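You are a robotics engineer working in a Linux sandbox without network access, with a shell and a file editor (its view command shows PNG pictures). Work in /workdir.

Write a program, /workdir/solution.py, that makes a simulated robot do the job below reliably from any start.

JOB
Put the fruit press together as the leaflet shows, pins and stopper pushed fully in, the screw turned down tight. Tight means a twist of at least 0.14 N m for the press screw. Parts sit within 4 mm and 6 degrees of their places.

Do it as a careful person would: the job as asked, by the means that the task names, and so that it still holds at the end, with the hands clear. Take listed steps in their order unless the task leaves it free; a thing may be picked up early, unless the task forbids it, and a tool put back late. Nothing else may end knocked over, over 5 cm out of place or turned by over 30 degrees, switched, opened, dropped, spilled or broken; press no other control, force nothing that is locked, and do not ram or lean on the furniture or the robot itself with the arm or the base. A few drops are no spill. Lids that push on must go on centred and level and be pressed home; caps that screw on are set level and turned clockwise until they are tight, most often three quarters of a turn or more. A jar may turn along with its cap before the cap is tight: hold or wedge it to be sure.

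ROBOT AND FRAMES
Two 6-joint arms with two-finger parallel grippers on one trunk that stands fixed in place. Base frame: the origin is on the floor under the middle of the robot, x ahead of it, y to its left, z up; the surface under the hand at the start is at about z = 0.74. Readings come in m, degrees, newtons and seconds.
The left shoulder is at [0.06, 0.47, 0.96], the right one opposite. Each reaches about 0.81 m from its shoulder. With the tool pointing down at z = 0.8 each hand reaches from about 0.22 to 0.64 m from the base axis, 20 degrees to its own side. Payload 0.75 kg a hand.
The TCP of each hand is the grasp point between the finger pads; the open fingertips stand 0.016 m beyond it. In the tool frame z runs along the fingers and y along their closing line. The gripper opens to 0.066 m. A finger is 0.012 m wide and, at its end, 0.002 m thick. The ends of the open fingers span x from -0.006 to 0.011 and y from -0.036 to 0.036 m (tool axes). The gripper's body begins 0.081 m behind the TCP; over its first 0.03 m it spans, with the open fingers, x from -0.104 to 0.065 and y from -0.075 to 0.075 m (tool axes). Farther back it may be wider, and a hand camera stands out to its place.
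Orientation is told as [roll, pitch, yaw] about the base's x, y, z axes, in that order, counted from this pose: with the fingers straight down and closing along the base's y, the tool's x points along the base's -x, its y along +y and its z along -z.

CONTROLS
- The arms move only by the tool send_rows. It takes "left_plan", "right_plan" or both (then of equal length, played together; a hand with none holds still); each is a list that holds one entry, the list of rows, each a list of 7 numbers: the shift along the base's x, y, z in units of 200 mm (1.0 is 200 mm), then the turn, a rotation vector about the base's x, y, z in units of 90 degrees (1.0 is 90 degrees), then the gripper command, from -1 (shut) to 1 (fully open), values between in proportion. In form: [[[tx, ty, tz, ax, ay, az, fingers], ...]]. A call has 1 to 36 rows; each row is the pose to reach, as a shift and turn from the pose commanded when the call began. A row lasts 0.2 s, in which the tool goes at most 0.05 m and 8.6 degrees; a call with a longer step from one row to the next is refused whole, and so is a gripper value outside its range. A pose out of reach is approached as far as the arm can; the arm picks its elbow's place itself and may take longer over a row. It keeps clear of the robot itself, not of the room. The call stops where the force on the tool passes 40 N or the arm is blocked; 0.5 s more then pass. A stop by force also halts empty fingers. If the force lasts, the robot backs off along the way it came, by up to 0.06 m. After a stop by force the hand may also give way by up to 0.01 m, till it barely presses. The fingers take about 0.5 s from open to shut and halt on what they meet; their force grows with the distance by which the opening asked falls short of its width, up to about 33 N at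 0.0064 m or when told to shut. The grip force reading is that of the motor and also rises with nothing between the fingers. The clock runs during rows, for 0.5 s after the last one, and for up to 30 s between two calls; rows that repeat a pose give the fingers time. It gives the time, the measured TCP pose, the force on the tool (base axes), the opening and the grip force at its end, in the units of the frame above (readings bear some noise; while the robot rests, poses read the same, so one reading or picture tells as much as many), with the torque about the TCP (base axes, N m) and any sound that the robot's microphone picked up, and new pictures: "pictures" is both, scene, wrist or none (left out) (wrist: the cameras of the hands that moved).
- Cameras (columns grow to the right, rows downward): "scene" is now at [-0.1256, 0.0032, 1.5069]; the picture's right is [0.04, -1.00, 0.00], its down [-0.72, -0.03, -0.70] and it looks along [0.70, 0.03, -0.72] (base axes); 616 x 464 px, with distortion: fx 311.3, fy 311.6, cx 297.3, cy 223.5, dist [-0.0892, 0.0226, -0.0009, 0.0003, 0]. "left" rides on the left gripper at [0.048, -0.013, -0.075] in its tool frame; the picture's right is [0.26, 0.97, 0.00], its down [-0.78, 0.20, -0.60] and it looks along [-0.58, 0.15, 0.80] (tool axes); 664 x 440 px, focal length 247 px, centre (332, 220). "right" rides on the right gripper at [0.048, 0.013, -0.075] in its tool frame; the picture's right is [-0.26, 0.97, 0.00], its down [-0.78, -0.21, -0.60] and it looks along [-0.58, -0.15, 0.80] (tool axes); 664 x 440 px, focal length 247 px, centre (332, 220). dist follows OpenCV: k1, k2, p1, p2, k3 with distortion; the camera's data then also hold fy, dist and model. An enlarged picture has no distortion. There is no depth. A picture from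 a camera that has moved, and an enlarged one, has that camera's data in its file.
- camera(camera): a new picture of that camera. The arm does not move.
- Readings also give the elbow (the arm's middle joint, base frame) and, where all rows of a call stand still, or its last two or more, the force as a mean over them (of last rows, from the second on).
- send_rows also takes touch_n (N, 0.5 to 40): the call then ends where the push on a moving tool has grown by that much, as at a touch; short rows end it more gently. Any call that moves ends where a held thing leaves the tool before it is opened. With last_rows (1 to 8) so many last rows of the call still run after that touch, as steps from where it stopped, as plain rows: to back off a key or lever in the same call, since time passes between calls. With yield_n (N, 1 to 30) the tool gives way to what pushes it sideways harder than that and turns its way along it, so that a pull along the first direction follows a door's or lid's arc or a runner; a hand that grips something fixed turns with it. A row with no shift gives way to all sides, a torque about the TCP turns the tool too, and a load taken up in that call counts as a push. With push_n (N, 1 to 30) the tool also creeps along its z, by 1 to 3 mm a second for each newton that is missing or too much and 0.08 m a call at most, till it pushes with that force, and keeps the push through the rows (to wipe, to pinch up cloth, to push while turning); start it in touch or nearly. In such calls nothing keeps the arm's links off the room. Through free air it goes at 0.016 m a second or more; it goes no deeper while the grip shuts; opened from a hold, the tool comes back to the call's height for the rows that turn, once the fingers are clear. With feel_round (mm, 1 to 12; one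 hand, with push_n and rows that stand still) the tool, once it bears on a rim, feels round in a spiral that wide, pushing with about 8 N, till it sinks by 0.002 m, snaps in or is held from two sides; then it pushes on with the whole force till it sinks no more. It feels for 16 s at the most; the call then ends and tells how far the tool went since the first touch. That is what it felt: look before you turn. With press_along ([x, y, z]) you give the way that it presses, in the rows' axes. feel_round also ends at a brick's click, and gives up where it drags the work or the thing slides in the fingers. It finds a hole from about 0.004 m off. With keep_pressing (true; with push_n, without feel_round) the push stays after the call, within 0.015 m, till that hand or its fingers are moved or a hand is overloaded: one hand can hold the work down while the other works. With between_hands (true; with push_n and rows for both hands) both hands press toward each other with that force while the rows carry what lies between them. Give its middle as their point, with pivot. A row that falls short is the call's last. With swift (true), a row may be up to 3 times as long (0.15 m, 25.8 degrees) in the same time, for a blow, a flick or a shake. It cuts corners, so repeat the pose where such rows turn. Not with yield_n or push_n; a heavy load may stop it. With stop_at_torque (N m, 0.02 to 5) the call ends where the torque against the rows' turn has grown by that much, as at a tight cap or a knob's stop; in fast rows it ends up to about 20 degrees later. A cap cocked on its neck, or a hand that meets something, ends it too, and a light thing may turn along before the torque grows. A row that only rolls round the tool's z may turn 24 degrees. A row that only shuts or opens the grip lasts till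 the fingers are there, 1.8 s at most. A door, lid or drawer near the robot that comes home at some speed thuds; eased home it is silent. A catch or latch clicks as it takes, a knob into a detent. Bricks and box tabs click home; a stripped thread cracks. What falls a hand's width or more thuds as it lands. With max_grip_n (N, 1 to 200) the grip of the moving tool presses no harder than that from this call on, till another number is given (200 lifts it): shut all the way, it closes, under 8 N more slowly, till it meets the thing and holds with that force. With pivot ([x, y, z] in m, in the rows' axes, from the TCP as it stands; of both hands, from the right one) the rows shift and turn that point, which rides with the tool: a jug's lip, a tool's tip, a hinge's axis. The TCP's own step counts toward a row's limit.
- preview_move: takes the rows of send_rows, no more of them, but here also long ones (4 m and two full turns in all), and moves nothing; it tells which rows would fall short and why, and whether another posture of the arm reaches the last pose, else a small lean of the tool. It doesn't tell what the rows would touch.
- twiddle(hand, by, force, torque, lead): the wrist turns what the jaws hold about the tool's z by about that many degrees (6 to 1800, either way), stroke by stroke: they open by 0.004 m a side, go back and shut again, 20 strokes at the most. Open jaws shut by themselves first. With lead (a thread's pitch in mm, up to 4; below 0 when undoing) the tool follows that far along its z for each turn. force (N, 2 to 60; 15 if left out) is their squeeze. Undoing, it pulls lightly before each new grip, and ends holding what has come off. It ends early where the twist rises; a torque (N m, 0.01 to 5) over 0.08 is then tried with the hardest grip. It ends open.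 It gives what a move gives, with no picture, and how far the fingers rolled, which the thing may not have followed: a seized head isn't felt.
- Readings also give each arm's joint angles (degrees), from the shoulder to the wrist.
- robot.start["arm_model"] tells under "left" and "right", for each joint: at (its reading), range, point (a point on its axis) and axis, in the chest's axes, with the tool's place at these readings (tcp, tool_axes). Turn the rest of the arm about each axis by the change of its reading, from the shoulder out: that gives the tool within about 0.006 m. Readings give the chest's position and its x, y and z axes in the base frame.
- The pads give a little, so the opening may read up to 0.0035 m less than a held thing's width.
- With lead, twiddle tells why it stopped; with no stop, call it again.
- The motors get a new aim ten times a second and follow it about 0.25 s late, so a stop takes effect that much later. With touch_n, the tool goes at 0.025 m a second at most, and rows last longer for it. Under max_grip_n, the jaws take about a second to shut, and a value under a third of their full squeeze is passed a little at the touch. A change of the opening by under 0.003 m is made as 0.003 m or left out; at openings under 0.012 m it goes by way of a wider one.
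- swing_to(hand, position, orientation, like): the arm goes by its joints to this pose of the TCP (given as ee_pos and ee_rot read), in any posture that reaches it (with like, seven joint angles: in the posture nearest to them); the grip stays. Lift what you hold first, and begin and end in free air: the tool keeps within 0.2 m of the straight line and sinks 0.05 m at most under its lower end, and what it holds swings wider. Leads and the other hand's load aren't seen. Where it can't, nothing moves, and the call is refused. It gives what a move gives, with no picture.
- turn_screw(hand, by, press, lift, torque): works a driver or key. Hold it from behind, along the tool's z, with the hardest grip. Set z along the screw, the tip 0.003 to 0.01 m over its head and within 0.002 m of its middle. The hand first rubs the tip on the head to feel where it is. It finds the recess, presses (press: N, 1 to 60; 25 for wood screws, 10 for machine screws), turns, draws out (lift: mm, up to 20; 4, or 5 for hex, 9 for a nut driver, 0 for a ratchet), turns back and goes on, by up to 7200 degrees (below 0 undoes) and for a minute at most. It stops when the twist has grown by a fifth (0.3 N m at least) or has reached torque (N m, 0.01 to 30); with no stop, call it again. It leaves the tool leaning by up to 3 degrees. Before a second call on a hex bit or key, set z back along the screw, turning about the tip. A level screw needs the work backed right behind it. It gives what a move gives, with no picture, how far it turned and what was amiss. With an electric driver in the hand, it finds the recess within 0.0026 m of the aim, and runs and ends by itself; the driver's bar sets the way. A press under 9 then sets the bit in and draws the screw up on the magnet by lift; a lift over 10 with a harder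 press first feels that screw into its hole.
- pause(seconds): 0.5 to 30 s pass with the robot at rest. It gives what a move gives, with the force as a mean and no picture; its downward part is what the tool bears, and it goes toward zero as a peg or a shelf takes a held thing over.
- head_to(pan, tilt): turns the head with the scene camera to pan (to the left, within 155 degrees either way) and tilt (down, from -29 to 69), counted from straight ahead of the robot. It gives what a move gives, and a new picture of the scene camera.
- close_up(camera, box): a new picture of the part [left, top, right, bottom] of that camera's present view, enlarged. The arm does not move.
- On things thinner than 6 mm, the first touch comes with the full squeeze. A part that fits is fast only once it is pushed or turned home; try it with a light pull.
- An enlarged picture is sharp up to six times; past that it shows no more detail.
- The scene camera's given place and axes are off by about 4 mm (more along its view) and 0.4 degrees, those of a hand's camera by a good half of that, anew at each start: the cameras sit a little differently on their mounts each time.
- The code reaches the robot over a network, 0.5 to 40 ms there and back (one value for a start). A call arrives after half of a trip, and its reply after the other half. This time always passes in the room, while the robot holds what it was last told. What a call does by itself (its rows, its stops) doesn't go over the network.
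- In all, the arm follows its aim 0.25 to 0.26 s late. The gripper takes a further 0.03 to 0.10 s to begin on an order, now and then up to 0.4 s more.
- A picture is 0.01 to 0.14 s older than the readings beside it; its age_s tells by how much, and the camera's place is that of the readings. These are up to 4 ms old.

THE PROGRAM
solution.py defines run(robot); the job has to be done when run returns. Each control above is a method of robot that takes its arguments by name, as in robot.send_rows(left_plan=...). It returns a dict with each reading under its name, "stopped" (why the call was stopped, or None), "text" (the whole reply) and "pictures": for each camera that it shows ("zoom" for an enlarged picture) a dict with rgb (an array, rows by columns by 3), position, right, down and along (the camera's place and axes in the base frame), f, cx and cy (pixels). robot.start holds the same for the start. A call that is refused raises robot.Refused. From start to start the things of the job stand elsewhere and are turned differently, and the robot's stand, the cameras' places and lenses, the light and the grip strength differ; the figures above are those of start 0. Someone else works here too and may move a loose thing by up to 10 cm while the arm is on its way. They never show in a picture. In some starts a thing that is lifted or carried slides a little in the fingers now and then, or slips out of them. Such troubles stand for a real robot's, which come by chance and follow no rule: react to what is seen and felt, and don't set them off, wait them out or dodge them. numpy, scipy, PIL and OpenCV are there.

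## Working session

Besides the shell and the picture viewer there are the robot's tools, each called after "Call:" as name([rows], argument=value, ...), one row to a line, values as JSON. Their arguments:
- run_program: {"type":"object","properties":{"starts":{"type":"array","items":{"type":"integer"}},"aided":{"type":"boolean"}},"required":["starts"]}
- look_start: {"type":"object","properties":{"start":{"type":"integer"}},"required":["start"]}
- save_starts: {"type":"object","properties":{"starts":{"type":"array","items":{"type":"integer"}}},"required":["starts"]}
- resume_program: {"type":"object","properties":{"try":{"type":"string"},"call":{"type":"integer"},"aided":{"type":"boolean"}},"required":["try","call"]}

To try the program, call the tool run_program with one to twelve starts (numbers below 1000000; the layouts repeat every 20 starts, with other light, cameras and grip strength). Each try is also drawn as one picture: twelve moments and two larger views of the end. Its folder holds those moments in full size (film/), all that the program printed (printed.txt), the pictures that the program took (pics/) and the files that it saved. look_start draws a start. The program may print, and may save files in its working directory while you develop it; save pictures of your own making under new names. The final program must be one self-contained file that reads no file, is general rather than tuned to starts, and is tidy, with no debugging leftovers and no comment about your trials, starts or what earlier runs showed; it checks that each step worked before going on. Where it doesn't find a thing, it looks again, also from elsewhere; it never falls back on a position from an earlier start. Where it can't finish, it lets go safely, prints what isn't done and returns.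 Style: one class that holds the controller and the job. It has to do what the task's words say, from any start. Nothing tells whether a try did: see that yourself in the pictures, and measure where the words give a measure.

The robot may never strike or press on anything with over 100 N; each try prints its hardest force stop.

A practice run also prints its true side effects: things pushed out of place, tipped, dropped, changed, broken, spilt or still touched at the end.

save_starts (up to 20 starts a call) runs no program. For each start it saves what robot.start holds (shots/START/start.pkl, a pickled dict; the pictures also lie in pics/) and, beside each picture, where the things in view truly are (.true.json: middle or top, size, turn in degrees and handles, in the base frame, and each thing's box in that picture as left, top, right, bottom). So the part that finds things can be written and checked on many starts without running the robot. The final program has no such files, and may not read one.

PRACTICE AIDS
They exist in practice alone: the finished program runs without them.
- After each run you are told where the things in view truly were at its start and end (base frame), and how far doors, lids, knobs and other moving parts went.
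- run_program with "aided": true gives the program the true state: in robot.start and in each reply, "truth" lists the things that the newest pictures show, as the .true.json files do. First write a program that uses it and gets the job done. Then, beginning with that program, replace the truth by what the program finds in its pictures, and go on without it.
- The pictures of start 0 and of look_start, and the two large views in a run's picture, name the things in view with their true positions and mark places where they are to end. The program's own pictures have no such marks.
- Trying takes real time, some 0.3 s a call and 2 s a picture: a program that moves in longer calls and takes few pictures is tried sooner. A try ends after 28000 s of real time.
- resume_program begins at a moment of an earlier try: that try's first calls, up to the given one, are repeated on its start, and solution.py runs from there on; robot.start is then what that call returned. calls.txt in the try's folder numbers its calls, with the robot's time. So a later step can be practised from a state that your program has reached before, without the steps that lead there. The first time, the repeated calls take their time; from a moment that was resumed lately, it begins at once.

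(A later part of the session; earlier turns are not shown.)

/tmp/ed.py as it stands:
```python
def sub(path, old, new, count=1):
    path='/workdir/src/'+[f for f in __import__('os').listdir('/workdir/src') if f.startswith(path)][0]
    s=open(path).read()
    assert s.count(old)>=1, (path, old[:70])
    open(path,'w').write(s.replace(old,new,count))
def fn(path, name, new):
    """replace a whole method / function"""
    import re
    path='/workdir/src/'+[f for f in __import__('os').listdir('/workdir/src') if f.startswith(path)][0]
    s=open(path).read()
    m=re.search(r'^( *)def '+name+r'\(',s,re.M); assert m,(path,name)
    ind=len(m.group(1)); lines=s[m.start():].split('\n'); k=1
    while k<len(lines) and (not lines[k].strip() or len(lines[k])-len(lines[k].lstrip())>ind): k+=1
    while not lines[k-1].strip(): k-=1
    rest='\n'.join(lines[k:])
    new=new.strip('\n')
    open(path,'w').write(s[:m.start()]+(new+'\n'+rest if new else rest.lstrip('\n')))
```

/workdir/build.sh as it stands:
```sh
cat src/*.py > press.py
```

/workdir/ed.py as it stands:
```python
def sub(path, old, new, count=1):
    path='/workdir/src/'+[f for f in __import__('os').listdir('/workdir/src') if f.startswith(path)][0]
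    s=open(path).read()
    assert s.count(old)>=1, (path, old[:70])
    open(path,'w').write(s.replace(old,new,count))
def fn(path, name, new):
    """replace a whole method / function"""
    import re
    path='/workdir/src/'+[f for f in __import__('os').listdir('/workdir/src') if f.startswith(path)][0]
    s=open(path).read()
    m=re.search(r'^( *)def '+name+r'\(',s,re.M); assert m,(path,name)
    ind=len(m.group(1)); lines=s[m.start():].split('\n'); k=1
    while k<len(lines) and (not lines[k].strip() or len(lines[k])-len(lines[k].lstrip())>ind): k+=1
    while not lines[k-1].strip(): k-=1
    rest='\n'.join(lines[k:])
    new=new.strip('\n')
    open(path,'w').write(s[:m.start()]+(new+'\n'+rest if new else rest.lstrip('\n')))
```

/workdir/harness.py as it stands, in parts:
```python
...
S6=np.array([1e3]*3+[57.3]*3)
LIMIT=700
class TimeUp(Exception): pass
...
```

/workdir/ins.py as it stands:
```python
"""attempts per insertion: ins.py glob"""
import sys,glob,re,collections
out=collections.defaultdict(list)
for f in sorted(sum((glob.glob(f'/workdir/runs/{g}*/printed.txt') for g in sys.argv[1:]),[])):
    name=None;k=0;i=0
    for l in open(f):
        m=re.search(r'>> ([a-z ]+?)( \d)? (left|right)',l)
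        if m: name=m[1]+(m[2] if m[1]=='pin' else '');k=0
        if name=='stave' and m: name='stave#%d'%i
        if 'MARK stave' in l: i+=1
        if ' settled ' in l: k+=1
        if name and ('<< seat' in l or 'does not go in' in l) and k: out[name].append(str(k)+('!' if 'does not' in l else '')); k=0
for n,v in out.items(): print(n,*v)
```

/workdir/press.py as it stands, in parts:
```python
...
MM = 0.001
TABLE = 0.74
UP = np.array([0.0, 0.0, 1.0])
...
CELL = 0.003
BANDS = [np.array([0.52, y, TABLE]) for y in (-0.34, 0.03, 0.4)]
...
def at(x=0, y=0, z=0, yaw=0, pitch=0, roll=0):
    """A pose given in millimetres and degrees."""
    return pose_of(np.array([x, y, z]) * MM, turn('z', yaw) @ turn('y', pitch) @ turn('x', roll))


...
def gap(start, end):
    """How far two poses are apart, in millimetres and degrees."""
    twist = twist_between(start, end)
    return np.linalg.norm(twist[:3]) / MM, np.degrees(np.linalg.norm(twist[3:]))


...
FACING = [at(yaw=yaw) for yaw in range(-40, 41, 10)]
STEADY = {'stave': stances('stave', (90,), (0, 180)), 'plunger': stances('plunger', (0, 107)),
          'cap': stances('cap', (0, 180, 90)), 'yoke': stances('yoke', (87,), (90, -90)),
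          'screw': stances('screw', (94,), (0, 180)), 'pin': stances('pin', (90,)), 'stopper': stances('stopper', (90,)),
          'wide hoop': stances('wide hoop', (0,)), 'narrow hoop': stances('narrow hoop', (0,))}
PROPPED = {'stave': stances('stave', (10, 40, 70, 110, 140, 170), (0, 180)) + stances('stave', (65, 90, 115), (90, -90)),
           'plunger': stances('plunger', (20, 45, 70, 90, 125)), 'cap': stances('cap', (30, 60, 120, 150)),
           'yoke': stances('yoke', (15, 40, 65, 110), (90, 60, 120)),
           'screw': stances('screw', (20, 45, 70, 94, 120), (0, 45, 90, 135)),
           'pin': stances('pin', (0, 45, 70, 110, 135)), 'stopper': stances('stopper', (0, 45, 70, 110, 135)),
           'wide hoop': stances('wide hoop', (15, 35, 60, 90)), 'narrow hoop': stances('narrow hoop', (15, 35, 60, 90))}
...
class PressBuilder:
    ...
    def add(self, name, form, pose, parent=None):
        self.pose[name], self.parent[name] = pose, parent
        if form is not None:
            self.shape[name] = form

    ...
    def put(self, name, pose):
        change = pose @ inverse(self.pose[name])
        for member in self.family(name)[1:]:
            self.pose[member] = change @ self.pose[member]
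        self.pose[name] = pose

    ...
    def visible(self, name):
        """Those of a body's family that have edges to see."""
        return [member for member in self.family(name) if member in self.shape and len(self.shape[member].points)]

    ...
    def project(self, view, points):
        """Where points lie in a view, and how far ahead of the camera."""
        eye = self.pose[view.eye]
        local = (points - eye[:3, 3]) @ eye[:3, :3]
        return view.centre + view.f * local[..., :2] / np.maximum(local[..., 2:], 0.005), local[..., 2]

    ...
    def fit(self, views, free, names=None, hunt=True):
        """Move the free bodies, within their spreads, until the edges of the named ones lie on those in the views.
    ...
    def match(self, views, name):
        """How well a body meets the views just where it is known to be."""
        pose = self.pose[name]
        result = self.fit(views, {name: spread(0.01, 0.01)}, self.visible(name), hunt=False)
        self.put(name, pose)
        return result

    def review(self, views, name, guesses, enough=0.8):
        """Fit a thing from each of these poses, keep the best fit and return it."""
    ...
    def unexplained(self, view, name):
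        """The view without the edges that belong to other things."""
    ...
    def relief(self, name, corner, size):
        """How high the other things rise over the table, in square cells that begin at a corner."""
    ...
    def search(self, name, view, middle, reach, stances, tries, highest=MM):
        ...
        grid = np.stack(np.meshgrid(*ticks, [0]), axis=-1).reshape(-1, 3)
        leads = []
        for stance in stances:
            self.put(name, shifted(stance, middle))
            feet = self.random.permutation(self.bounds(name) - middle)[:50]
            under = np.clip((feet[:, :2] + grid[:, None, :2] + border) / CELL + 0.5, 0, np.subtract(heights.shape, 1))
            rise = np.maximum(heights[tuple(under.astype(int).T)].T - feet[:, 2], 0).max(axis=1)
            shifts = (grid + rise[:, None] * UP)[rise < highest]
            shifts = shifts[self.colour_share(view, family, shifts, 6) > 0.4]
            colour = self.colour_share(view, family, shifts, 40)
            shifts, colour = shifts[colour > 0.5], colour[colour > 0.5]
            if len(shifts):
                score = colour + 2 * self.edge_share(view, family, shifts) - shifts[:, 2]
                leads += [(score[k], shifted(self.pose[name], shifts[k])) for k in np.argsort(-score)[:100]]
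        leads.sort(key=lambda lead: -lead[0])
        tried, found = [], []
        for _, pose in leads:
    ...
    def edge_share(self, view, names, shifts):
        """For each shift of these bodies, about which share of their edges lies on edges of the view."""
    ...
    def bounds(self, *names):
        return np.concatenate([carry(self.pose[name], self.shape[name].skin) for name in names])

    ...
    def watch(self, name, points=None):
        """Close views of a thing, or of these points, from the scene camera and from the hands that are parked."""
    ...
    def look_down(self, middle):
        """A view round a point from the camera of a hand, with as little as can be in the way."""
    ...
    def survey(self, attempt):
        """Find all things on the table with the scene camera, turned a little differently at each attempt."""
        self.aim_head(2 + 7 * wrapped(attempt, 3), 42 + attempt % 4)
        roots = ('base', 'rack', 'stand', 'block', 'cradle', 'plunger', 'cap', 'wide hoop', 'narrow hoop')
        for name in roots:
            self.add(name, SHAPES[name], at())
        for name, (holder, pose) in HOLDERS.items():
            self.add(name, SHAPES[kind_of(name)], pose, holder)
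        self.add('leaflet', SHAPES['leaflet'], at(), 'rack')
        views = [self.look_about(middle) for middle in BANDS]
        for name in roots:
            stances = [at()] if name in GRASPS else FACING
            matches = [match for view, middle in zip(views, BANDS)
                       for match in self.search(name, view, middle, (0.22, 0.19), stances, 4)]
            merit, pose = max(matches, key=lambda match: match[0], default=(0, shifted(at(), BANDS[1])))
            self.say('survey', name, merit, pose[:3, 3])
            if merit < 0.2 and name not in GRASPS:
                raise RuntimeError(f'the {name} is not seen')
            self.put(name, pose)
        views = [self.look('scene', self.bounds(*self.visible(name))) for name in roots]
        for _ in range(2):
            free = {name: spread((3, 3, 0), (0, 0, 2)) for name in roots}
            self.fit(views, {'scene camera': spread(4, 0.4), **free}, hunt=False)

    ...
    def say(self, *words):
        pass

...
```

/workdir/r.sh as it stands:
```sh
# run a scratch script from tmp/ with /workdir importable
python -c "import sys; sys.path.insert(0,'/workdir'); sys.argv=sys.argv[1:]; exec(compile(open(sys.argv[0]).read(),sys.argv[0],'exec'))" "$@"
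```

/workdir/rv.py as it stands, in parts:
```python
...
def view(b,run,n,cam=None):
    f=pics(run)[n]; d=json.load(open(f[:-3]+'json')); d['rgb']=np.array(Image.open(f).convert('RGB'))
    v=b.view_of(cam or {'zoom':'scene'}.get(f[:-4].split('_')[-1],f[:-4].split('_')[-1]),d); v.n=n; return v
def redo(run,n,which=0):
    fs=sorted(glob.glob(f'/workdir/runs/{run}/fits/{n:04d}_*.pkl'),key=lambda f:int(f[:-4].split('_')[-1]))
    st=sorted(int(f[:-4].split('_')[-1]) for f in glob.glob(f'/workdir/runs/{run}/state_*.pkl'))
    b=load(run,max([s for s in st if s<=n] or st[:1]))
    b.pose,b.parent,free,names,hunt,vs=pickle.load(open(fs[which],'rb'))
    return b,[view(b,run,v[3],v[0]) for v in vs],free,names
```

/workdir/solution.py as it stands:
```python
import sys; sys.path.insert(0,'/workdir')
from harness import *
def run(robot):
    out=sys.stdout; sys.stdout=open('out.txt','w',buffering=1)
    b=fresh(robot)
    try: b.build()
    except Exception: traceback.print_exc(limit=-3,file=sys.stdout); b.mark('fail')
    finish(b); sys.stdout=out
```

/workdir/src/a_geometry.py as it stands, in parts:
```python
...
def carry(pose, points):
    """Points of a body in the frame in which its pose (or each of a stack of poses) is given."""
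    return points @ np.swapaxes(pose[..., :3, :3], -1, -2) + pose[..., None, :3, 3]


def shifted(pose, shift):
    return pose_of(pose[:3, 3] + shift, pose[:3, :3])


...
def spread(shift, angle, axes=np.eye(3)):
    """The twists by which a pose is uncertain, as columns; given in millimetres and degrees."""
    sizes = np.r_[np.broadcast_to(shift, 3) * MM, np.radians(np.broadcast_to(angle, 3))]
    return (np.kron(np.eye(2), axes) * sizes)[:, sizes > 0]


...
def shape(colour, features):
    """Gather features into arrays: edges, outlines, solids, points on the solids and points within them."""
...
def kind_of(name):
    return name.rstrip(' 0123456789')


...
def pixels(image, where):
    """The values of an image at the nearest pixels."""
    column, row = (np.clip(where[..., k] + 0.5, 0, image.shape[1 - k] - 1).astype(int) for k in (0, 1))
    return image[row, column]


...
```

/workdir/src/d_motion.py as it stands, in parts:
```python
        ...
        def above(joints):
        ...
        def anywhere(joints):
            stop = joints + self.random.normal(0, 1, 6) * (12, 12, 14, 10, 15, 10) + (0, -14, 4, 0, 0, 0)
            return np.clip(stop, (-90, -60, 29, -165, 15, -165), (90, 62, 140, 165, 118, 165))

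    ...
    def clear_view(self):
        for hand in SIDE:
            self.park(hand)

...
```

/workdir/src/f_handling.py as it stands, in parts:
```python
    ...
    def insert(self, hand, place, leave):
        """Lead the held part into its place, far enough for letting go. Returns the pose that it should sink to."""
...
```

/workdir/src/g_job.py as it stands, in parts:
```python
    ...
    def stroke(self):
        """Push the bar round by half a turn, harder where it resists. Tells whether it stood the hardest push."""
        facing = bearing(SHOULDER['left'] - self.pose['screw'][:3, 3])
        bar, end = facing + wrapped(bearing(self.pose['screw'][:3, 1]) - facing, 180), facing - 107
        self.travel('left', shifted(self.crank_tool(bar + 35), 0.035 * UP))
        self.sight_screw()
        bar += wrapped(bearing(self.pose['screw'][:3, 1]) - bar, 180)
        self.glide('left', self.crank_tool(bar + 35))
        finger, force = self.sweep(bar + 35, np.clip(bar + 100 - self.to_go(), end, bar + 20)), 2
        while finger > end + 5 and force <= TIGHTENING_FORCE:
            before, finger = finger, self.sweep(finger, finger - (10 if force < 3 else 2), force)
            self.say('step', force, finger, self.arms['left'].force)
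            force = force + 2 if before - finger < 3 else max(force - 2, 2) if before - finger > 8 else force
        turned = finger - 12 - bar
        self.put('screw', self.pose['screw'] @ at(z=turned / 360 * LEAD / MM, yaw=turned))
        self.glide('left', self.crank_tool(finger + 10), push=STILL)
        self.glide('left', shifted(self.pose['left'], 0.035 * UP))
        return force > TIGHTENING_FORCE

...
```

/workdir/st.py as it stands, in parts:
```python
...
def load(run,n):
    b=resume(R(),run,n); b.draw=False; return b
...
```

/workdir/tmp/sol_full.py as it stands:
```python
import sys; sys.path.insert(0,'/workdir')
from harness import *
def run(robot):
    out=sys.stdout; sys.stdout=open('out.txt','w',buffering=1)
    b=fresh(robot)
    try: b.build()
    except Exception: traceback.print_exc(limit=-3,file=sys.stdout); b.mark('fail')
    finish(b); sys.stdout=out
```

```bash
cd /workdir && cat > tmp/e3.py <<'E'
from ed import *
fn('c','search','''
    def search(self, name, views, middle, reach, stances, tries, highest=MM):
        """Look for a thing that rests in one of these stances on whatever lies within reach of the middle.

        Returns the best matches, each as its merit and its pose. The model is left as it was.
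        """
        known, family = self.pose[name], self.visible(name)
        self.put(name, at())
        views, border = [self.unexplained(view, name) for view in views], np.add(reach, (0.16, 0.16))
        heights = self.relief(name, middle[:2] - border, 2 * border)
        step = np.clip(3 * np.linalg.norm(self.pose[views[0].eye][:3, 3] - middle) / views[0].f, 0.003, 0.005)
        ticks = [np.arange(-half, half + 1e-6, step) for half in np.broadcast_to(reach, 2)]
        grid = np.stack(np.meshgrid(*ticks, [0]), axis=-1).reshape(-1, 3)
        leads = []
        for stance in stances:
            self.put(name, shifted(stance, middle))
            feet = self.random.permutation(self.bounds(name) - middle)[:50]
            under = np.clip((feet[:, :2] + grid[:, None, :2] + border) / CELL + 0.5, 0, np.subtract(heights.shape, 1))
            rise = np.maximum(heights[tuple(under.astype(int).T)].T - feet[:, 2], 0).max(axis=1)
            shifts = (grid + rise[:, None] * UP)[rise < highest]
            shifts = shifts[self.colour_shares(views, family, shifts, 6).mean(axis=0) > 0.4]
            colour = self.colour_shares(views, family, shifts, 40).mean(axis=0)
            shifts, colour = shifts[colour > 0.5], colour[colour > 0.5]
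            if len(shifts):
                score = colour + 2 * np.mean([self.edge_share(view, family, shifts) for view in views], axis=0) - shifts[:, 2]
                leads += [(score[k], shifted(self.pose[name], shifts[k])) for k in np.argsort(-score)[:100]]
        leads.sort(key=lambda lead: -lead[0])
        tried, found = [], []
        for _, pose in leads:
            if len(tried) < tries and all(max(np.divide(gap(pose, other), (12, 25))) > 1 for other in tried):
                tried.append(pose)
                self.put(name, pose)
                doubt = spread((3, 3, 0), (0, 0, 6 * (len(stances) > 1))) if pose[2, 2] > 0.999 else spread(3, 7)
                result = self.fit(views, {name: doubt}, family)
                merit = result.overall * self.colour_shares(views, family, np.zeros((1, 3)), 40).max()
                found.append((merit * min(1, result.shown / 25), self.pose[name]))
        self.put(name, known)
        return sorted(found, key=lambda match: -match[0])
''')
fn('c','colour_share','''
    def colour_shares(self, views, names, shifts, count):
        """For each view and each shift of these bodies, the share of their inner points that has the right colour."""
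        shares = []
        for colour in {self.shape[name].colour for name in names} - {'any'}:
            core = np.concatenate([carry(self.pose[name], self.shape[name].core) for name in names
                                   if self.shape[name].colour == colour])
            core = core[np.unique(np.linspace(0, len(core) - 1, count).astype(int))] + shifts[:, None]
            shares.append([pixels(view.colours[colour], self.project(view, core)[0]).mean(axis=1) for view in views])
        return np.mean(shares, axis=0) if shares else np.ones((len(views), len(shifts)))
''')
sub('e',"self.search(name, view, middle, (0.22, 0.19), stances, 4)","self.search(name, [view], middle, (0.22, 0.19), stances, 4)")
fn('e','leads','''
    def comb(self, name, middle, reach, stances, closely):
        """The best matches for a lost thing round a point, from the cameras at rest and, if closely, a hand above."""
        self.put(name, at())
        views = [self.look_down(middle)] if closely else self.clear_view() or []
        corners = np.array(list(product((-1, 1), (-1, 1), (0, 0.4)))) * (reach + np.ptp(self.shape[name].skin, axis=0).max() / 2)
        views += self.watch(name, middle + corners)
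        return self.search(name, views, middle, reach, stances, 12, 0.15)[:3]

    def leads(self, name, known):
        """Poses at which a lost thing may be: tipped or dropped from where it was, round about, or anywhere."""
        drops = np.arange(0, np.clip(carry(known, self.shape[name].skin)[:, 2].min() - TABLE, 0.001, 0.13), 0.006)
        guesses = [shifted(known, -drop * UP) for drop in drops]
        guesses += [known @ at(yaw=yaw) @ at(pitch=tip) @ at(yaw=-yaw) for yaw in (0, 90, 180, 270) for tip in (9, 18)]
        views = self.watch(name, np.concatenate([carry(pose, self.shape[name].skin) for pose in guesses]))
        if self.review([self.unexplained(view, name) for view in views], name, guesses, 1).overall > 0.45:
            yield self.pose[name]
        near = np.r_[np.clip(known[:2, 3], (0.3, -0.6), (0.7, 0.6)), TABLE]
        steady, propped = STEADY.get(kind_of(name), FACING), PROPPED.get(kind_of(name), [])
        for middles, reach, stances, closely in (([near], 0.06, steady + propped, False), ([near], 0.19, steady, False),
                                                 ([near], 0.19, propped, False), (BANDS, 0.19, steady, False),
                                                 ([near], 0.12, steady + propped, True), (BANDS, 0.19, steady, True)):
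            matches = [match for middle in middles for match in self.comb(name, middle, reach, stances, closely)]
            for merit, pose in sorted(matches, key=lambda match: -match[0])[:3]:
                self.say('match', name, merit, pose[:3, 3], pose[:3, 2])
                if merit > 0.35:
                    yield pose
''')
E
sh r.sh tmp/e3.py && sh build.sh && cat > tmp/t54.py <<'E'
from rv import *
import time
run='046_start54'
b,vs,free,names=redo(run,44)
b.say=lambda *a:print(*a)
log=pickle.load(open(f'runs/{run}/log.pkl','rb'))
print([(n,k) for n,k,t in log[42:56]])
seq=iter([(45,'scene'),(46,'left'),(47,'left'),(48,'right'),(49,'right')])
b.look=lambda cam,points=None,margin=0: view(b,run,*next(seq))
for a in b.arms.values(): a.post=None
views=b.watch('pin 0')
near=np.r_[b.pose['pin 0'][:2,3],TABLE]
for vv in (views,views[:1]):
    t=time.time()
    for m,p in b.search('pin 0',vv,near,0.06,STEADY['pin']+PROPPED['pin'],12,.15)[:5]: print(round(m,2),p[:3,3]*1e3,p[:3,2])
    print(time.time()-t)
E
sh r.sh tmp/t54.py
```

```text
[(43, 'close_up'), (44, 'close_up'), (45, 'close_up'), (46, 'camera'), (47, 'close_up'), (48, 'camera'), (49, 'close_up'), (50, 'close_up'), (51, 'close_up'), (52, 'close_up'), (53, 'close_up'), (54, 'close_up'), (55, 'close_up'), (56, 'close_up')]
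    watch left 0.73/769
    watch right 0.66/384
0.65 [ 614.77 -200.07  754.89] [ 1.   -0.01  0.01]
0.52 [ 569.76 -199.66  754.93] [-1.    0.01  0.01]
0.38 [ 575.78 -214.32  767.72] [-0.76 -0.49  0.43]
0.36 [ 571.06 -235.04  774.23] [-0.5  -0.58  0.64]
0.34 [ 562.31 -234.64  770.33] [-0.79 -0.52  0.32]
4.47950005531311
0.43 [ 598.72 -209.66  760.21] [ 0.24  0.97 -0.05]
0.43 [ 555.08 -268.69  773.71] [-0.64  0.28  0.72]
0.42 [ 563.09 -216.69  780.52] [-0.68  0.2   0.7 ]
0.4 [ 579.72 -206.41  763.22] [ 0.75  0.04 -0.66]
0.39 [ 562.35 -207.67  771.27] [-0.91  0.27  0.31]
2.789085865020752
```

```bash
cd /workdir && python - <<'E'
import sys; sys.path.insert(0,'/workdir')
from ed import *
sub('e',"        views = [self.look_down(middle)] if closely else self.clear_view() or []\n","        self.clear_view()\n        views = [self.look_down(middle)] if closely else []\n")
E
sh build.sh; sed -n '/MARK screw/,/MARK tight/p' runs/046_start57/out.txt | grep -v watch | cut -c1-170 | tail -32; echo; sed -n '/MARK screw/,/MARK tight/p' runs/046_start59/out.txt | grep -v watch | cut -c1-170 | tail -14
```

```text
== MARK screw 801 t 1345.7 cpu 388
806 screw 0.78 0.74 [ -0.77  -0.38 212.07] 103.747 yoke [ 0.06 -0.28 23.81] -0.206
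813 screw 0.80 0.69 [  4.46   0.07 210.53] 26.724 yoke [-1.83 -0.18 23.88] 1.954
820 screw 0.77 0.72 [  4.44   0.49 206.71] 31.455 yoke [-0.93  0.31 24.11] 1.604
827 screw 0.77 0.73 [  4.6    0.91 202.5 ] 31.315 yoke [-1.47  0.34 24.  ] 1.812
834 screw 0.77 0.71 [  4.6    1.27 198.53] 31.385 yoke [-1.77  0.21 23.96] 1.9
841 screw 0.75 0.69 [  4.37   1.07 194.55] 29.242 yoke [-1.27  0.17 24.02] 1.608
848 screw 0.73 0.73 [  4.49   1.5  190.87] 32.941 yoke [-0.47  0.19 24.13] 1.504
855 screw 0.75 0.70 [  4.08   1.58 187.12] 28.516 yoke [-0.64  0.37 24.18] 1.452
862 screw 0.73 0.71 [  3.97   1.29 183.38] 32.732 yoke [-0.38  0.21 24.22] 1.414
865 step 2 146.212 [-4.6  4.5  0.3]
866 step 2 127.437 [ 8.  -5.4  2.2]
867 step 2 109.048 [ 2.5 -1.8 -0.4]
868 step 2 93.654 [-6.8  3.6 -3.6]
869 step 2 78.4 [ 4.8 -3.1 -0.9]
870 step 2 62.389 [ 6.4 -2.4  0. ]
871 step 2 50.936 [-9.1  3.2 -6.1]
# 872 STOP stopped in row 4 (left hand): the force on the tool passed its limit at 40 N (the readings are from after the stop); the commanded pose is now the measured one
872 step 2 50.404 [0.8 2.2 4. ]
# 873 STOP stopped in row 4 (left hand): the force on the tool passed its limit at 40 N (the readings are from after the stop); the commanded pose is now the measured one
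873 step 4 50.132 [-6.   5.5  3.4]
# 874 STOP stopped in row 5 (left hand): the force on the tool passed its limit at 40 N (the readings are from after the stop); the commanded pose is now the measured one
874 step 6 50.286 [-0.8  3.4  3.2]
# 875 STOP stopped in row 4 (left hand): the force on the tool passed its limit at 40 N (the readings are from after the stop); the commanded pose is now the measured one
875 step 8 49.914 [-2.   2.9  3.7]
# 876 STOP stopped in row 5 (left hand): the force on the tool passed its limit at 40 N (the readings are from after the stop); the commanded pose is now the measured one
876 step 10 50.035 [-4.7  4.4  3.5]
880 screw 0.71 0.74 [  4.02   1.04 179.66] 46.922 yoke [-1.36  0.19 23.8 ] 1.848
== MARK tight 880 t 1560.0 cpu 406

746 step 2 219.992 [-8.2 10.7 -0.6]
747 step 2 212.177 [-1.4  1.6  5.3]
748 step 2 204.952 [-3.7  2.6  3.6]
749 step 2 195.924 [-2.5  2.9  1.7]
750 step 2 188.18 [ 3.8 -5.8  7. ]
751 step 2 180.026 [ 2.4 -2.6  4.5]
752 step 2 173.971 [-1.  -0.1  3.2]
753 step 2 171.871 [ 0.7 -2.1  2.4]
754 step 4 170.209 [-2.2  3.6  2.9]
755 step 6 168.876 [-0.4 -0.3  4.3]
756 step 8 167.209 [ 2.5 -4.   6.2]
757 step 10 165.061 [-3.6  2.4  2.9]
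761 screw 0.67 0.65 [ -4.01   1.23 179.97] 140.911 yoke [-0.52  0.4  23.71] -1.263
== MARK tight 761 t 1381.6 cpu 377
```

```bash
cd /workdir && python - <<'E'
import sys; sys.path.insert(0,'/workdir')
from ed import *
sub('g',"            force = force + 2 if before - finger < 3 else max(force - 2, 2) if before - finger > 8 else force\n",
"""            if before - finger < 3:
                force += 6 if self.arms['left'].adrift else 2
            elif before - finger > 8:
                force = max(force - 2, 2)
""")
E
sh build.sh; sed -i 's/^LIMIT=700/LIMIT=1000/' harness.py; grep -l -E "left the tool" runs/*/printed.txt runs/*/out.txt 2>/dev/null; for f in $(grep -l -E "left the tool" runs/*/printed.txt); do echo == $f; grep -B4 -m2 "left the tool" $f | cut -c1-200; done 2>/dev/null | head -70
```

```text
runs/037_start30/printed.txt
runs/038_start40/printed.txt
runs/042_start49/printed.txt
== runs/037_start30/printed.txt
157 << seat stave 3 share 0.86 short -0.1 aside 0.6 lean 0.3
== MARK stave 3 157 t 264.6
157 >> stave 7 left 6.749 [-17.2   -0.   114.81] [ 0.77  0.   -0.64] 1.8
161   sight stave 7 all 0.84 part 0.95/73 hand [ 0.8 -0.1 -1.8 -0.1  0.1 -0.1] part [ 0.4 -0.1 -0.2 -0.  -0.1  0. ] w 51.9
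# 165 STOP stopped in row 7 (left hand): the held thing left the tool; the commanded pose is now the measured one
== runs/038_start40/printed.txt
449 stock pin 0 0.61 50.619
449 spot [ 0.32 -0.    0.75] [1. 0. 0.] 0.836 1.396
452   sight pin 1 all 0.63 part 0.80/110 hand [ 1.4  0.1 -1.4  0.   0.   0.1] part [ 0.2 -0.6 -0.7 -0.  -0.1  0.3] w 37.8
457   sight pin 1 all 0.61 part 0.77/79 hand [ 0.1  0.3 -0.2  0.1 -0.2  0. ] part [ 0.5 -0.  -0.1 -0.2 -0.2  0.1] w 16.8
# 458 STOP stopped in row 4 (right hand): the held thing left the tool; the commanded pose is now the measured one
== runs/042_start49/printed.txt
278 slid 0 [-0.9  1.2 18.1  0.6  0.4  0.4]
279 slid 0 [ 1.3 -0.4 26.8  0.  -0.   0.4]
281   sight wide hoop all 0.87 part 0.89/302 hand [ 0.6 -0.4 -0.5  0.  -0.   0.1] part [ 0.9  0.6 -1.2  1.   0.6  0.1] w 2.3
281 leave 0.0 -0.01
# 282 STOP stopped in row 5 (left hand): the held thing left the tool; the commanded pose is now the measured one
```

```bash
cd /workdir && cp tmp/sol_full.py solution.py && sh build.sh && python -c "import press"
```

```text
(no output)
```

Call:
run_program(starts=[30,40,41,49,43,62,63,64])

```text
start 30: the program ran to its end; ended at 1634 s after 884 calls; force stops 0; side effects: none; picture: runs/047_start30/film.png
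truly, at the start (base frame, m): basket stave middle [0.6, 0.441, 0.801], turned -90.0 degrees; basket stave middle [0.6, 0.377, 0.801], turned -90.0 degrees; basket stave middle [0.6, 0.313, 0.801], turned -90.0 degrees; basket stave middle [0.6, 0.249, 0.801], turned -90.0 degrees; basket stave middle [0.66, 0.441, 0.801], turned -90.0 degrees; basket stave middle [0.66, 0.377, 0.801], turned -90.0 degrees; basket stave middle [0.66, 0.313, 0.801], turned -90.0 degrees; basket stave middle [0.66, 0.249, 0.801], turned -90.0 degrees; wide black hoop middle [0.424, 0.27, 0.753], turned -93.0 degrees; narrow bright hoop middle [0.36, 0.468, 0.748], turned -67.0 degrees; press plunger middle [0.347, -0.051, 0.807], turned -50.0 degrees; thrust cap middle [0.534, -0.256, 0.75], turned -57.0 degrees; press yoke middle [0.565, -0.385, 0.856], turned 0.0 degrees; yoke pin middle [0.601, -0.213, 0.761], turned -90.0 degrees; yoke pin middle [0.601, -0.255, 0.761], turned -90.0 degrees; spout stopper middle [0.601, -0.297, 0.761], turned -90.0 degrees
truly, at the end (base frame, m): basket stave middle [0.529, 0.073, 0.821], turned 68.0 degrees; basket stave middle [0.562, -0.006, 0.821], turned 157.0 degrees; basket stave middle [0.641, 0.074, 0.821], turned -66.0 degrees; basket stave middle [0.562, 0.106, 0.822], turned 23.0 degrees; basket stave middle [0.529, 0.026, 0.821], turned 113.0 degrees; basket stave middle [0.609, 0.106, 0.822], turned -23.0 degrees; basket stave middle [0.642, 0.027, 0.821], turned -112.0 degrees; basket stave middle [0.608, -0.007, 0.821], turned -158.0 degrees; wide black hoop middle [0.586, 0.049, 0.789], turned 84.0 degrees; narrow bright hoop middle [0.584, 0.049, 0.86], turned -171.0 degrees; press plunger middle [0.586, 0.05, 0.843],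 turned -110.0 degrees; thrust cap middle [0.586, 0.05, 0.909], turned 3.0 degrees; press yoke middle [0.585, 0.05, 0.876], turned 90.0 degrees; yoke pin middle [0.572, -0.049, 0.799], turned -89.0 degrees; yoke pin middle [0.572, 0.149, 0.799], turned -95.0 degrees; spout stopper middle [0.433, 0.05, 0.772], turned -90.0 degrees

start 40: the program ran to its end; ended at 834 s after 473 calls; force stops 0; side effects: none; picture: runs/047_start40/film.png
truly, at the start (base frame, m): basket stave middle [0.6, 0.441, 0.801], turned -90.0 degrees; basket stave middle [0.6, 0.377, 0.801], turned -90.0 degrees; basket stave middle [0.6, 0.313, 0.801], turned -90.0 degrees; basket stave middle [0.6, 0.249, 0.801], turned -90.0 degrees; basket stave middle [0.66, 0.441, 0.801], turned -90.0 degrees; basket stave middle [0.66, 0.377, 0.801], turned -90.0 degrees; basket stave middle [0.66, 0.313, 0.801], turned -90.0 degrees; basket stave middle [0.66, 0.249, 0.801], turned -90.0 degrees; wide black hoop middle [0.382, 0.277, 0.753], turned -82.0 degrees; narrow bright hoop middle [0.384, 0.468, 0.748], turned -107.0 degrees; press plunger middle [0.36, -0.065, 0.807], turned -67.0 degrees; thrust cap middle [0.468, -0.287, 0.75], turned -117.0 degrees; press yoke middle [0.565, -0.385, 0.856], turned 0.0 degrees; yoke pin middle [0.601, -0.213, 0.761], turned -90.0 degrees; yoke pin middle [0.601, -0.255, 0.761], turned -90.0 degrees; spout stopper middle [0.601, -0.297, 0.761], turned -90.0 degrees
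truly, at the end (base frame, m): basket stave middle [0.561, -0.006, 0.821], turned 157.0 degrees; basket stave middle [0.528, 0.073, 0.821], turned 67.0 degrees; basket stave middle [0.561, 0.107, 0.821], turned 23.0 degrees; basket stave middle [0.65, 0.076, 0.822], turned -67.0 degrees; basket stave middle [0.719, 0.401, 0.747], turned -3.0 degrees; basket stave middle [0.608, 0.106, 0.821], turned -23.0 degrees; basket stave middle [0.642, 0.027, 0.821], turned -113.0 degrees; basket stave middle [0.613, -0.014, 0.822], turned -157.0 degrees; wide black hoop middle [0.382, 0.277, 0.753], turned -82.0 degrees; narrow bright hoop middle [0.384, 0.468, 0.748], turned -107.0 degrees; press plunger middle [0.36, -0.065, 0.807], turned -67.0 degrees; thrust cap middle [0.468, -0.287, 0.75], turned -117.0 degrees; press yoke middle [0.565, -0.385, 0.856], turned 0.0 degrees; yoke pin middle [0.601, -0.213, 0.761], turned -90.0 degrees; yoke pin middle [0.601, -0.255, 0.761], turned -90.0 degrees; spout stopper middle [0.601, -0.297, 0.761], turned -90.0 degrees

start 41: the program ran to its end; ended at 1614 s after 873 calls; force stops 0; side effects: none; picture: runs/047_start41/film.png
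truly, at the start (base frame, m): basket stave middle [0.6, 0.441, 0.801], turned -90.0 degrees; basket stave middle [0.6, 0.377, 0.801], turned -90.0 degrees; basket stave middle [0.6, 0.313, 0.801], turned -90.0 degrees; basket stave middle [0.6, 0.249, 0.801], turned -90.0 degrees; basket stave middle [0.66, 0.441, 0.801], turned -90.0 degrees; basket stave middle [0.66, 0.377, 0.801], turned -90.0 degrees; basket stave middle [0.66, 0.313, 0.801], turned -90.0 degrees; basket stave middle [0.66, 0.249, 0.801], turned -90.0 degrees; wide black hoop middle [0.403, 0.271, 0.753], turned -79.0 degrees; narrow bright hoop middle [0.389, 0.448, 0.748], turned -86.0 degrees; press plunger middle [0.443, -0.168, 0.807], turned -73.0 degrees; thrust cap middle [0.536, -0.295, 0.75], turned -85.0 degrees; press yoke middle [0.565, -0.385, 0.856], turned 0.0 degrees; yoke pin middle [0.601, -0.213, 0.761], turned -90.0 degrees; yoke pin middle [0.601, -0.255, 0.761], turned -90.0 degrees; spout stopper middle [0.601, -0.297, 0.761], turned -90.0 degrees
truly, at the end (base frame, m): basket stave middle [0.562, -0.007, 0.821], turned 158.0 degrees; basket stave middle [0.528, 0.074, 0.821], turned 67.0 degrees; basket stave middle [0.561, 0.106, 0.821], turned 22.0 degrees; basket stave middle [0.641, 0.073, 0.821], turned -67.0 degrees; basket stave middle [0.528, 0.026, 0.822], turned 113.0 degrees; basket stave middle [0.608, 0.106, 0.821], turned -23.0 degrees; basket stave middle [0.641, 0.027, 0.821], turned -113.0 degrees; basket stave middle [0.608, -0.007, 0.821], turned -157.0 degrees; wide black hoop middle [0.585, 0.049, 0.789], turned 99.0 degrees; narrow bright hoop middle [0.584, 0.05, 0.86], turned 79.0 degrees; press plunger middle [0.585, 0.049, 0.843],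 turned -13.0 degrees; thrust cap middle [0.585, 0.05, 0.909], turned -26.0 degrees; press yoke middle [0.585, 0.05, 0.876], turned 90.0 degrees; yoke pin middle [0.572, -0.048, 0.799], turned -92.0 degrees; yoke pin middle [0.572, 0.148, 0.799], turned -95.0 degrees; spout stopper middle [0.433, 0.05, 0.772], turned -90.0 degrees

start 49: the program ran to its end; ended at 1817 s after 1026 calls; force stops 0; side effects: none; picture: runs/047_start49/film.png
truly, at the start (base frame, m): basket stave middle [0.6, 0.441, 0.801], turned -90.0 degrees; basket stave middle [0.6, 0.377, 0.801], turned -90.0 degrees; basket stave middle [0.6, 0.313, 0.801], turned -90.0 degrees; basket stave middle [0.6, 0.249, 0.801], turned -90.0 degrees; basket stave middle [0.66, 0.441, 0.801], turned -90.0 degrees; basket stave middle [0.66, 0.377, 0.801], turned -90.0 degrees; basket stave middle [0.66, 0.313, 0.801], turned -90.0 degrees; basket stave middle [0.66, 0.249, 0.801], turned -90.0 degrees; wide black hoop middle [0.358, 0.153, 0.753], turned -84.0 degrees; narrow bright hoop middle [0.439, 0.429, 0.748], turned -69.0 degrees; press plunger middle [0.422, -0.172, 0.807], turned -80.0 degrees; thrust cap middle [0.475, -0.295, 0.75], turned -107.0 degrees; press yoke middle [0.565, -0.385, 0.856], turned 0.0 degrees; yoke pin middle [0.601, -0.213, 0.761], turned -90.0 degrees; yoke pin middle [0.601, -0.255, 0.761], turned -90.0 degrees; spout stopper middle [0.601, -0.297, 0.761], turned -90.0 degrees
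truly, at the end (base frame, m): basket stave middle [0.562, -0.006, 0.822], turned 158.0 degrees; basket stave middle [0.529, 0.074, 0.821], turned 67.0 degrees; basket stave middle [0.528, 0.027, 0.821], turned 112.0 degrees; basket stave middle [0.642, 0.073, 0.822], turned -69.0 degrees; basket stave middle [0.562, 0.106, 0.821], turned 22.0 degrees; basket stave middle [0.609, 0.107, 0.821], turned -23.0 degrees; basket stave middle [0.608, -0.006, 0.821], turned -157.0 degrees; basket stave middle [0.641, 0.027, 0.821], turned -112.0 degrees; wide black hoop middle [0.584, 0.051, 0.789], turned -5.0 degrees; narrow bright hoop middle [0.585, 0.05, 0.86], turned -67.0 degrees; press plunger middle [0.586, 0.051, 0.843], turned -155.0 degrees; thrust cap middle [0.586, 0.051, 0.909], turned -6.0 degrees; press yoke middle [0.585, 0.05, 0.876], turned 90.0 degrees; yoke pin middle [0.572, -0.048, 0.799], turned -91.0 degrees; yoke pin middle [0.572, 0.149, 0.799], turned -95.0 degrees; spout stopper middle [0.433, 0.05, 0.772], turned -89.0 degrees

start 43: the program ran to its end; ended at 1636 s after 910 calls; force stops 0; side effects: none; picture: runs/047_start43/film.png
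truly, at the start (base frame, m): basket stave middle [0.6, 0.441, 0.801], turned -90.0 degrees; basket stave middle [0.6, 0.377, 0.801], turned -90.0 degrees; basket stave middle [0.6, 0.313, 0.801], turned -90.0 degrees; basket stave middle [0.6, 0.249, 0.801], turned -90.0 degrees; basket stave middle [0.66, 0.441, 0.801], turned -90.0 degrees; basket stave middle [0.66, 0.377, 0.801], turned -90.0 degrees; basket stave middle [0.66, 0.313, 0.801], turned -90.0 degrees; basket stave middle [0.66, 0.249, 0.801], turned -90.0 degrees; wide black hoop middle [0.383, 0.272, 0.753], turned -95.0 degrees; narrow bright hoop middle [0.411, 0.489, 0.748], turned -72.0 degrees; press plunger middle [0.389, -0.122, 0.807], turned -84.0 degrees; thrust cap middle [0.433, -0.251, 0.75], turned -109.0 degrees; press yoke middle [0.565, -0.385, 0.856], turned 0.0 degrees; yoke pin middle [0.601, -0.213, 0.761], turned -90.0 degrees; yoke pin middle [0.601, -0.255, 0.761], turned -90.0 degrees; spout stopper middle [0.601, -0.297, 0.761], turned -90.0 degrees
truly, at the end (base frame, m): basket stave middle [0.561, -0.006, 0.821], turned 158.0 degrees; basket stave middle [0.528, 0.074, 0.822], turned 67.0 degrees; basket stave middle [0.528, 0.026, 0.821], turned 113.0 degrees; basket stave middle [0.641, 0.074, 0.821], turned -68.0 degrees; basket stave middle [0.608, 0.107, 0.821], turned -23.0 degrees; basket stave middle [0.561, 0.107, 0.822], turned 22.0 degrees; basket stave middle [0.642, 0.027, 0.822], turned -112.0 degrees; basket stave middle [0.608, -0.006, 0.821], turned -157.0 degrees; wide black hoop middle [0.585, 0.051, 0.789], turned 98.0 degrees; narrow bright hoop middle [0.584, 0.051, 0.86], turned 124.0 degrees; press plunger middle [0.585, 0.05, 0.843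], turned -54.0 degrees; thrust cap middle [0.585, 0.05, 0.909], turned -9.0 degrees; press yoke middle [0.584, 0.05, 0.876], turned 90.0 degrees; yoke pin middle [0.572, -0.047, 0.799], turned -89.0 degrees; yoke pin middle [0.571, 0.149, 0.799], turned -111.0 degrees; spout stopper middle [0.432, 0.05, 0.771], turned -90.0 degrees

start 62: the program ran to its end; ended at 1699 s after 945 calls; force stops 0; side effects: none; picture: runs/047_start62/film.png
truly, at the start (base frame, m): basket stave middle [0.6, 0.441, 0.801], turned -90.0 degrees; basket stave middle [0.6, 0.377, 0.801], turned -90.0 degrees; basket stave middle [0.6, 0.313, 0.801], turned -90.0 degrees; basket stave middle [0.6, 0.249, 0.801], turned -90.0 degrees; basket stave middle [0.66, 0.441, 0.801], turned -90.0 degrees; basket stave middle [0.66, 0.377, 0.801], turned -90.0 degrees; basket stave middle [0.66, 0.313, 0.801], turned -90.0 degrees; basket stave middle [0.66, 0.249, 0.801], turned -90.0 degrees; wide black hoop middle [0.388, 0.176, 0.753], turned -123.0 degrees; narrow bright hoop middle [0.369, 0.376, 0.748], turned -92.0 degrees; press plunger middle [0.479, -0.166, 0.807], turned -107.0 degrees; thrust cap middle [0.51, -0.297, 0.75], turned -98.0 degrees; press yoke middle [0.565, -0.385, 0.856], turned 0.0 degrees; yoke pin middle [0.601, -0.213, 0.761], turned -90.0 degrees; yoke pin middle [0.595, -0.256, 0.761], turned -85.0 degrees; spout stopper middle [0.601, -0.297, 0.761], turned -90.0 degrees
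truly, at the end (base frame, m): basket stave middle [0.561, -0.008, 0.822], turned 157.0 degrees; basket stave middle [0.529, 0.073, 0.821], turned 65.0 degrees; basket stave middle [0.528, 0.026, 0.822], turned 113.0 degrees; basket stave middle [0.641, 0.073, 0.821], turned -67.0 degrees; basket stave middle [0.608, 0.106, 0.821], turned -23.0 degrees; basket stave middle [0.562, 0.106, 0.821], turned 22.0 degrees; basket stave middle [0.641, 0.027, 0.821], turned -112.0 degrees; basket stave middle [0.608, -0.007, 0.821], turned -157.0 degrees; wide black hoop middle [0.584, 0.05, 0.789], turned -65.0 degrees; narrow bright hoop middle [0.584, 0.049, 0.86], turned 162.0 degrees; press plunger middle [0.585, 0.05, 0.843], turned -1.0 degrees; thrust cap middle [0.585, 0.051, 0.909], turned -8.0 degrees; press yoke middle [0.584, 0.05, 0.876], turned 90.0 degrees; yoke pin middle [0.572, -0.047, 0.799], turned -89.0 degrees; yoke pin middle [0.572, 0.148, 0.799], turned -91.0 degrees; spout stopper middle [0.433, 0.05, 0.772], turned -90.0 degrees

start 63: the program ran to its end; ended at 1563 s after 856 calls; force stops 0; side effects: none; picture: runs/047_start63/film.png
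truly, at the start (base frame, m): basket stave middle [0.6, 0.441, 0.801], turned -90.0 degrees; basket stave middle [0.6, 0.377, 0.801], turned -90.0 degrees; basket stave middle [0.6, 0.313, 0.801], turned -90.0 degrees; basket stave middle [0.6, 0.249, 0.801], turned -90.0 degrees; basket stave middle [0.66, 0.441, 0.801], turned -90.0 degrees; basket stave middle [0.66, 0.377, 0.801], turned -90.0 degrees; basket stave middle [0.66, 0.313, 0.801], turned -90.0 degrees; basket stave middle [0.66, 0.249, 0.801], turned -90.0 degrees; wide black hoop middle [0.383, 0.272, 0.753], turned -95.0 degrees; narrow bright hoop middle [0.411, 0.489, 0.748], turned -72.0 degrees; press plunger middle [0.389, -0.122, 0.807], turned -84.0 degrees; thrust cap middle [0.433, -0.251, 0.75], turned -109.0 degrees; press yoke middle [0.565, -0.385, 0.856], turned 0.0 degrees; yoke pin middle [0.601, -0.213, 0.761], turned -90.0 degrees; yoke pin middle [0.601, -0.255, 0.761], turned -90.0 degrees; spout stopper middle [0.601, -0.297, 0.761], turned -90.0 degrees
truly, at the end (base frame, m): basket stave middle [0.562, -0.006, 0.822], turned 158.0 degrees; basket stave middle [0.529, 0.073, 0.821], turned 68.0 degrees; basket stave middle [0.529, 0.026, 0.822], turned 112.0 degrees; basket stave middle [0.641, 0.074, 0.822], turned -67.0 degrees; basket stave middle [0.609, 0.106, 0.822], turned -22.0 degrees; basket stave middle [0.562, 0.106, 0.821], turned 23.0 degrees; basket stave middle [0.64, 0.027, 0.822], turned -113.0 degrees; basket stave middle [0.608, -0.007, 0.822], turned -158.0 degrees; wide black hoop middle [0.586, 0.049, 0.789], turned 84.0 degrees; narrow bright hoop middle [0.583, 0.049, 0.86], turned 154.0 degrees; press plunger middle [0.585, 0.05, 0.843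], turned -54.0 degrees; thrust cap middle [0.585, 0.05, 0.909], turned -7.0 degrees; press yoke middle [0.585, 0.05, 0.876], turned 90.0 degrees; yoke pin middle [0.572, -0.047, 0.799], turned -92.0 degrees; yoke pin middle [0.572, 0.147, 0.799], turned -95.0 degrees; spout stopper middle [0.432, 0.05, 0.771], turned -90.0 degrees

start 64: the program ran to its end; ended at 1778 s after 990 calls; force stops 0; side effects: none; picture: runs/047_start64/film.png
truly, at the start (base frame, m): basket stave middle [0.6, 0.441, 0.801], turned -90.0 degrees; basket stave middle [0.6, 0.377, 0.801], turned -90.0 degrees; basket stave middle [0.6, 0.313, 0.801], turned -90.0 degrees; basket stave middle [0.6, 0.249, 0.801], turned -90.0 degrees; basket stave middle [0.66, 0.441, 0.801], turned -90.0 degrees; basket stave middle [0.66, 0.377, 0.801], turned -90.0 degrees; basket stave middle [0.66, 0.313, 0.801], turned -90.0 degrees; basket stave middle [0.66, 0.249, 0.801], turned -90.0 degrees; wide black hoop middle [0.431, 0.22, 0.753], turned -107.0 degrees; narrow bright hoop middle [0.467, 0.423, 0.748], turned -96.0 degrees; press plunger middle [0.457, -0.114, 0.807], turned -116.0 degrees; thrust cap middle [0.498, -0.301, 0.75], turned -96.0 degrees; press yoke middle [0.565, -0.385, 0.856], turned 0.0 degrees; yoke pin middle [0.601, -0.213, 0.761], turned -90.0 degrees; yoke pin middle [0.601, -0.255, 0.761], turned -90.0 degrees; spout stopper middle [0.601, -0.297, 0.761], turned -90.0 degrees
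truly, at the end (base frame, m): basket stave middle [0.561, -0.007, 0.821], turned 158.0 degrees; basket stave middle [0.528, 0.074, 0.821], turned 68.0 degrees; basket stave middle [0.529, 0.027, 0.821], turned 114.0 degrees; basket stave middle [0.641, 0.073, 0.821], turned -68.0 degrees; basket stave middle [0.609, 0.106, 0.821], turned -24.0 degrees; basket stave middle [0.561, 0.108, 0.822], turned 22.0 degrees; basket stave middle [0.608, -0.006, 0.822], turned -156.0 degrees; basket stave middle [0.641, 0.027, 0.822], turned -112.0 degrees; wide black hoop middle [0.585, 0.05, 0.789], turned -37.0 degrees; narrow bright hoop middle [0.583, 0.051, 0.86], turned 128.0 degrees; press plunger middle [0.585, 0.051, 0.843], turned -102.0 degrees; thrust cap middle [0.586, 0.051, 0.909], turned 20.0 degrees; press yoke middle [0.586, 0.051, 0.876], turned 90.0 degrees; yoke pin middle [0.572, -0.048, 0.799], turned -91.0 degrees; yoke pin middle [0.572, 0.148, 0.799], turned -91.0 degrees; spout stopper middle [0.433, 0.05, 0.772], turned -90.0 degrees
```

```bash
cd /workdir; cat sm.sh; for d in runs/047_start*; do echo == $d; grep -E "Mishap|STOP|^#|Not done|put together|Error|MARK (fail|tight)|screw 0" $d/out.txt | grep -v "^[0-9]* screw" | cut -c1-170 | head -20; grep -E "^[0-9]+ screw 0" $d/out.txt | tail -1 | cut -c1-120; done; python ins.py 047
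```

```text
# summary of a batch: sh sm.sh 037 [width] [lines]
for d in /workdir/runs/$1_*; do [ -f $d/out.txt ] && cp $d/out.txt $d/printed.txt; echo "== $(basename $d) last: $(grep MARK $d/printed.txt | tail -1)"; grep -E "Mishap|STOP|Not done|put together|Error|TimeUp|^# |poke [a-z]|recognise" $d/printed.txt | grep -v "^# [13] " | sed 's/stopped in row//; s/; the commanded pose.*//; s/(the readings are.*//; s/out of reach, approached as far as the arm can//' | cut -c1-${2:-130} | head -${3:-12}; done
== runs/047_start30
== MARK tight 795 t 1477.3 cpu 406
884 glance trunk 0.00/0 stave 2 0.58/57 screw 0.52/51 leaflet 0.00/0
The press is put together.
795 screw 0.66 0.67 [ -0.8   -0.48 179.72] 117.965 yoke [-1.22  0.26 23.71] 0.195
== runs/047_start40
# 3 right hand out of reach, approached as far as the arm can: row 5 (row 5: joint 5 at its end (1 is at the shoulder); short by 0.004 m and 0.0 degrees)
# 209 STOP stopped in row 6 (left hand): the held thing left the tool; the commanded pose is now the measured one
Mishap: the stave 6 has slipped out of the fingers.
# 332 STOP stopped in row 3 (left hand): the held thing left the tool; the commanded pose is now the measured one
Mishap: the fingers have missed the stave 0.
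Mishap: the fingers have missed the stave 0.
# 376 STOP stopped in row 3 (left hand): the held thing left the tool; the commanded pose is now the measured one
Mishap: the fingers have missed the stave 0.
Mishap: the fingers have missed the stave 4.
Mishap: no grasp serves for the stave 4.
Mishap: no grasp serves for the stave 4.
Mishap: no grasp serves for the stave 4.
Mishap: no grasp serves for the stave 4.
Mishap: no grasp serves for the stave 4.
Mishap: no grasp serves for the stave 4.
Mishap: no grasp serves for the stave 4.
Not done: stave 4, wide hoop, narrow hoop, plunger, cap, yoke, pin 0, pin 1, screw, stopper, tightening the screw
== runs/047_start41
# 3 right hand out of reach, approached as far as the arm can: row 5 (row 5: joint 5 at its end (1 is at the shoulder); short by 0.01 m and 0.0 degrees)
== MARK tight 779 t 1435.8 cpu 395
The press is put together.
779 screw 0.70 0.65 [  4.13   1.58 179.54] 106.519 yoke [-0.53  0.42 24.05] 1.575
== runs/047_start43
# 3 right hand out of reach, approached as far as the arm can: row 6 (row 6: joint 5 at its end (1 is at the shoulder); short by 0.005 m and 0.0 degrees)
Mishap: the left arm was stopped on its way.
780 glance trunk 0.00/0 screw 0.40/28 pin 0 0.26/40 leaflet 0.00/0
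785 stock screw 0.617 196.822
== MARK tight 814 t 1461.2 cpu 402
907 glance trunk 0.00/0 narrow hoop 0.59/174 stave 3 0.52/36 screw 0.40/40 leaflet 0.00/0
910 stock screw 0.607 285.519
The press is put together.
814 screw 0.67 0.65 [  4.27   1.01 179.53] 119.217 yoke [-0.65  0.34 23.83] 1.687
== runs/047_start49
# 3 right hand out of reach, approached as far as the arm can: row 6 (row 6: joint 5 at its end (1 is at the shoulder); short by 0.016 m and 0.0 degrees)
Mishap: the stave 1 cannot be put in its place as it is held.
# 357 STOP stopped in row 15 (left hand): the held thing left the tool; the commanded pose is now the measured one
Mishap: the wide hoop has slipped out of the fingers.
# 466 STOP stopped in row 5 (left hand): the held thing left the tool; the commanded pose is now the measured one
Mishap: the narrow hoop has slipped out of the fingers.
# 660 STOP stopped in row 6 (right hand): the held thing left the tool; the commanded pose is now the measured one
Mishap: the pin 0 has slipped out of the fingers.
== MARK tight 915 t 1613.3 cpu 460
1026 glance trunk 0.00/0 narrow hoop 0.60/172 screw 0.55/33 leaflet 0.00/0
The press is put together.
915 screw 0.69 0.59 [  3.17   0.18 179.78] 133.537 yoke [-1.22  0.14 23.98] 1.307
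== runs/047_start62
# 3 right hand out of reach, approached as far as the arm can: row 3 (row 3: the arm is stretched; short by 0.007 m and 0.0 degrees)
Mishap: the narrow hoop is not where it was.
== MARK tight 850 t 1529.2 cpu 414
942 glance trunk 0.00/0 plunger 0.48/31 cap 0.53/38 screw 0.53/31 leaflet 0.00/0
The press is put together.
850 screw 0.60 0.67 [  4.53  -1.07 180.07] 132.842 yoke [-0.42 -0.15 24.08] 1.581
== runs/047_start63
== MARK tight 761 t 1389.5 cpu 389
853 glance trunk 0.00/0 narrow hoop 0.60/175 stave 0 0.53/45 screw 0.45/28 leaflet 0.00/0
856 stock screw 0.622 285.274
The press is put together.
761 screw 0.66 0.63 [ -4.18  -0.26 179.59] 140.911 yoke [-0.31  0.14 23.85] -1.398
== runs/047_start64
# 3 right hand out of reach, approached as far as the arm can: row 4 (row 4: joint 5 at its end (1 is at the shoulder); short by 0.019 m and 0.0 degrees)
# 177 STOP stopped in row 6 (left hand): the held thing left the tool; the commanded pose is now the measured one
Mishap: the stave 7 has slipped out of the fingers.
Mishap: the fingers have missed the stave 7.
== MARK tight 896 t 1606.6 cpu 427
987 glance trunk 0.00/0 plunger 0.47/31 screw 0.60/30 leaflet 0.00/0
The press is put together.
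896 screw 0.69 0.70 [ -3.11  -0.24 180.06] 139.767 yoke [ 0.37  0.27 24.04] -1.555
```

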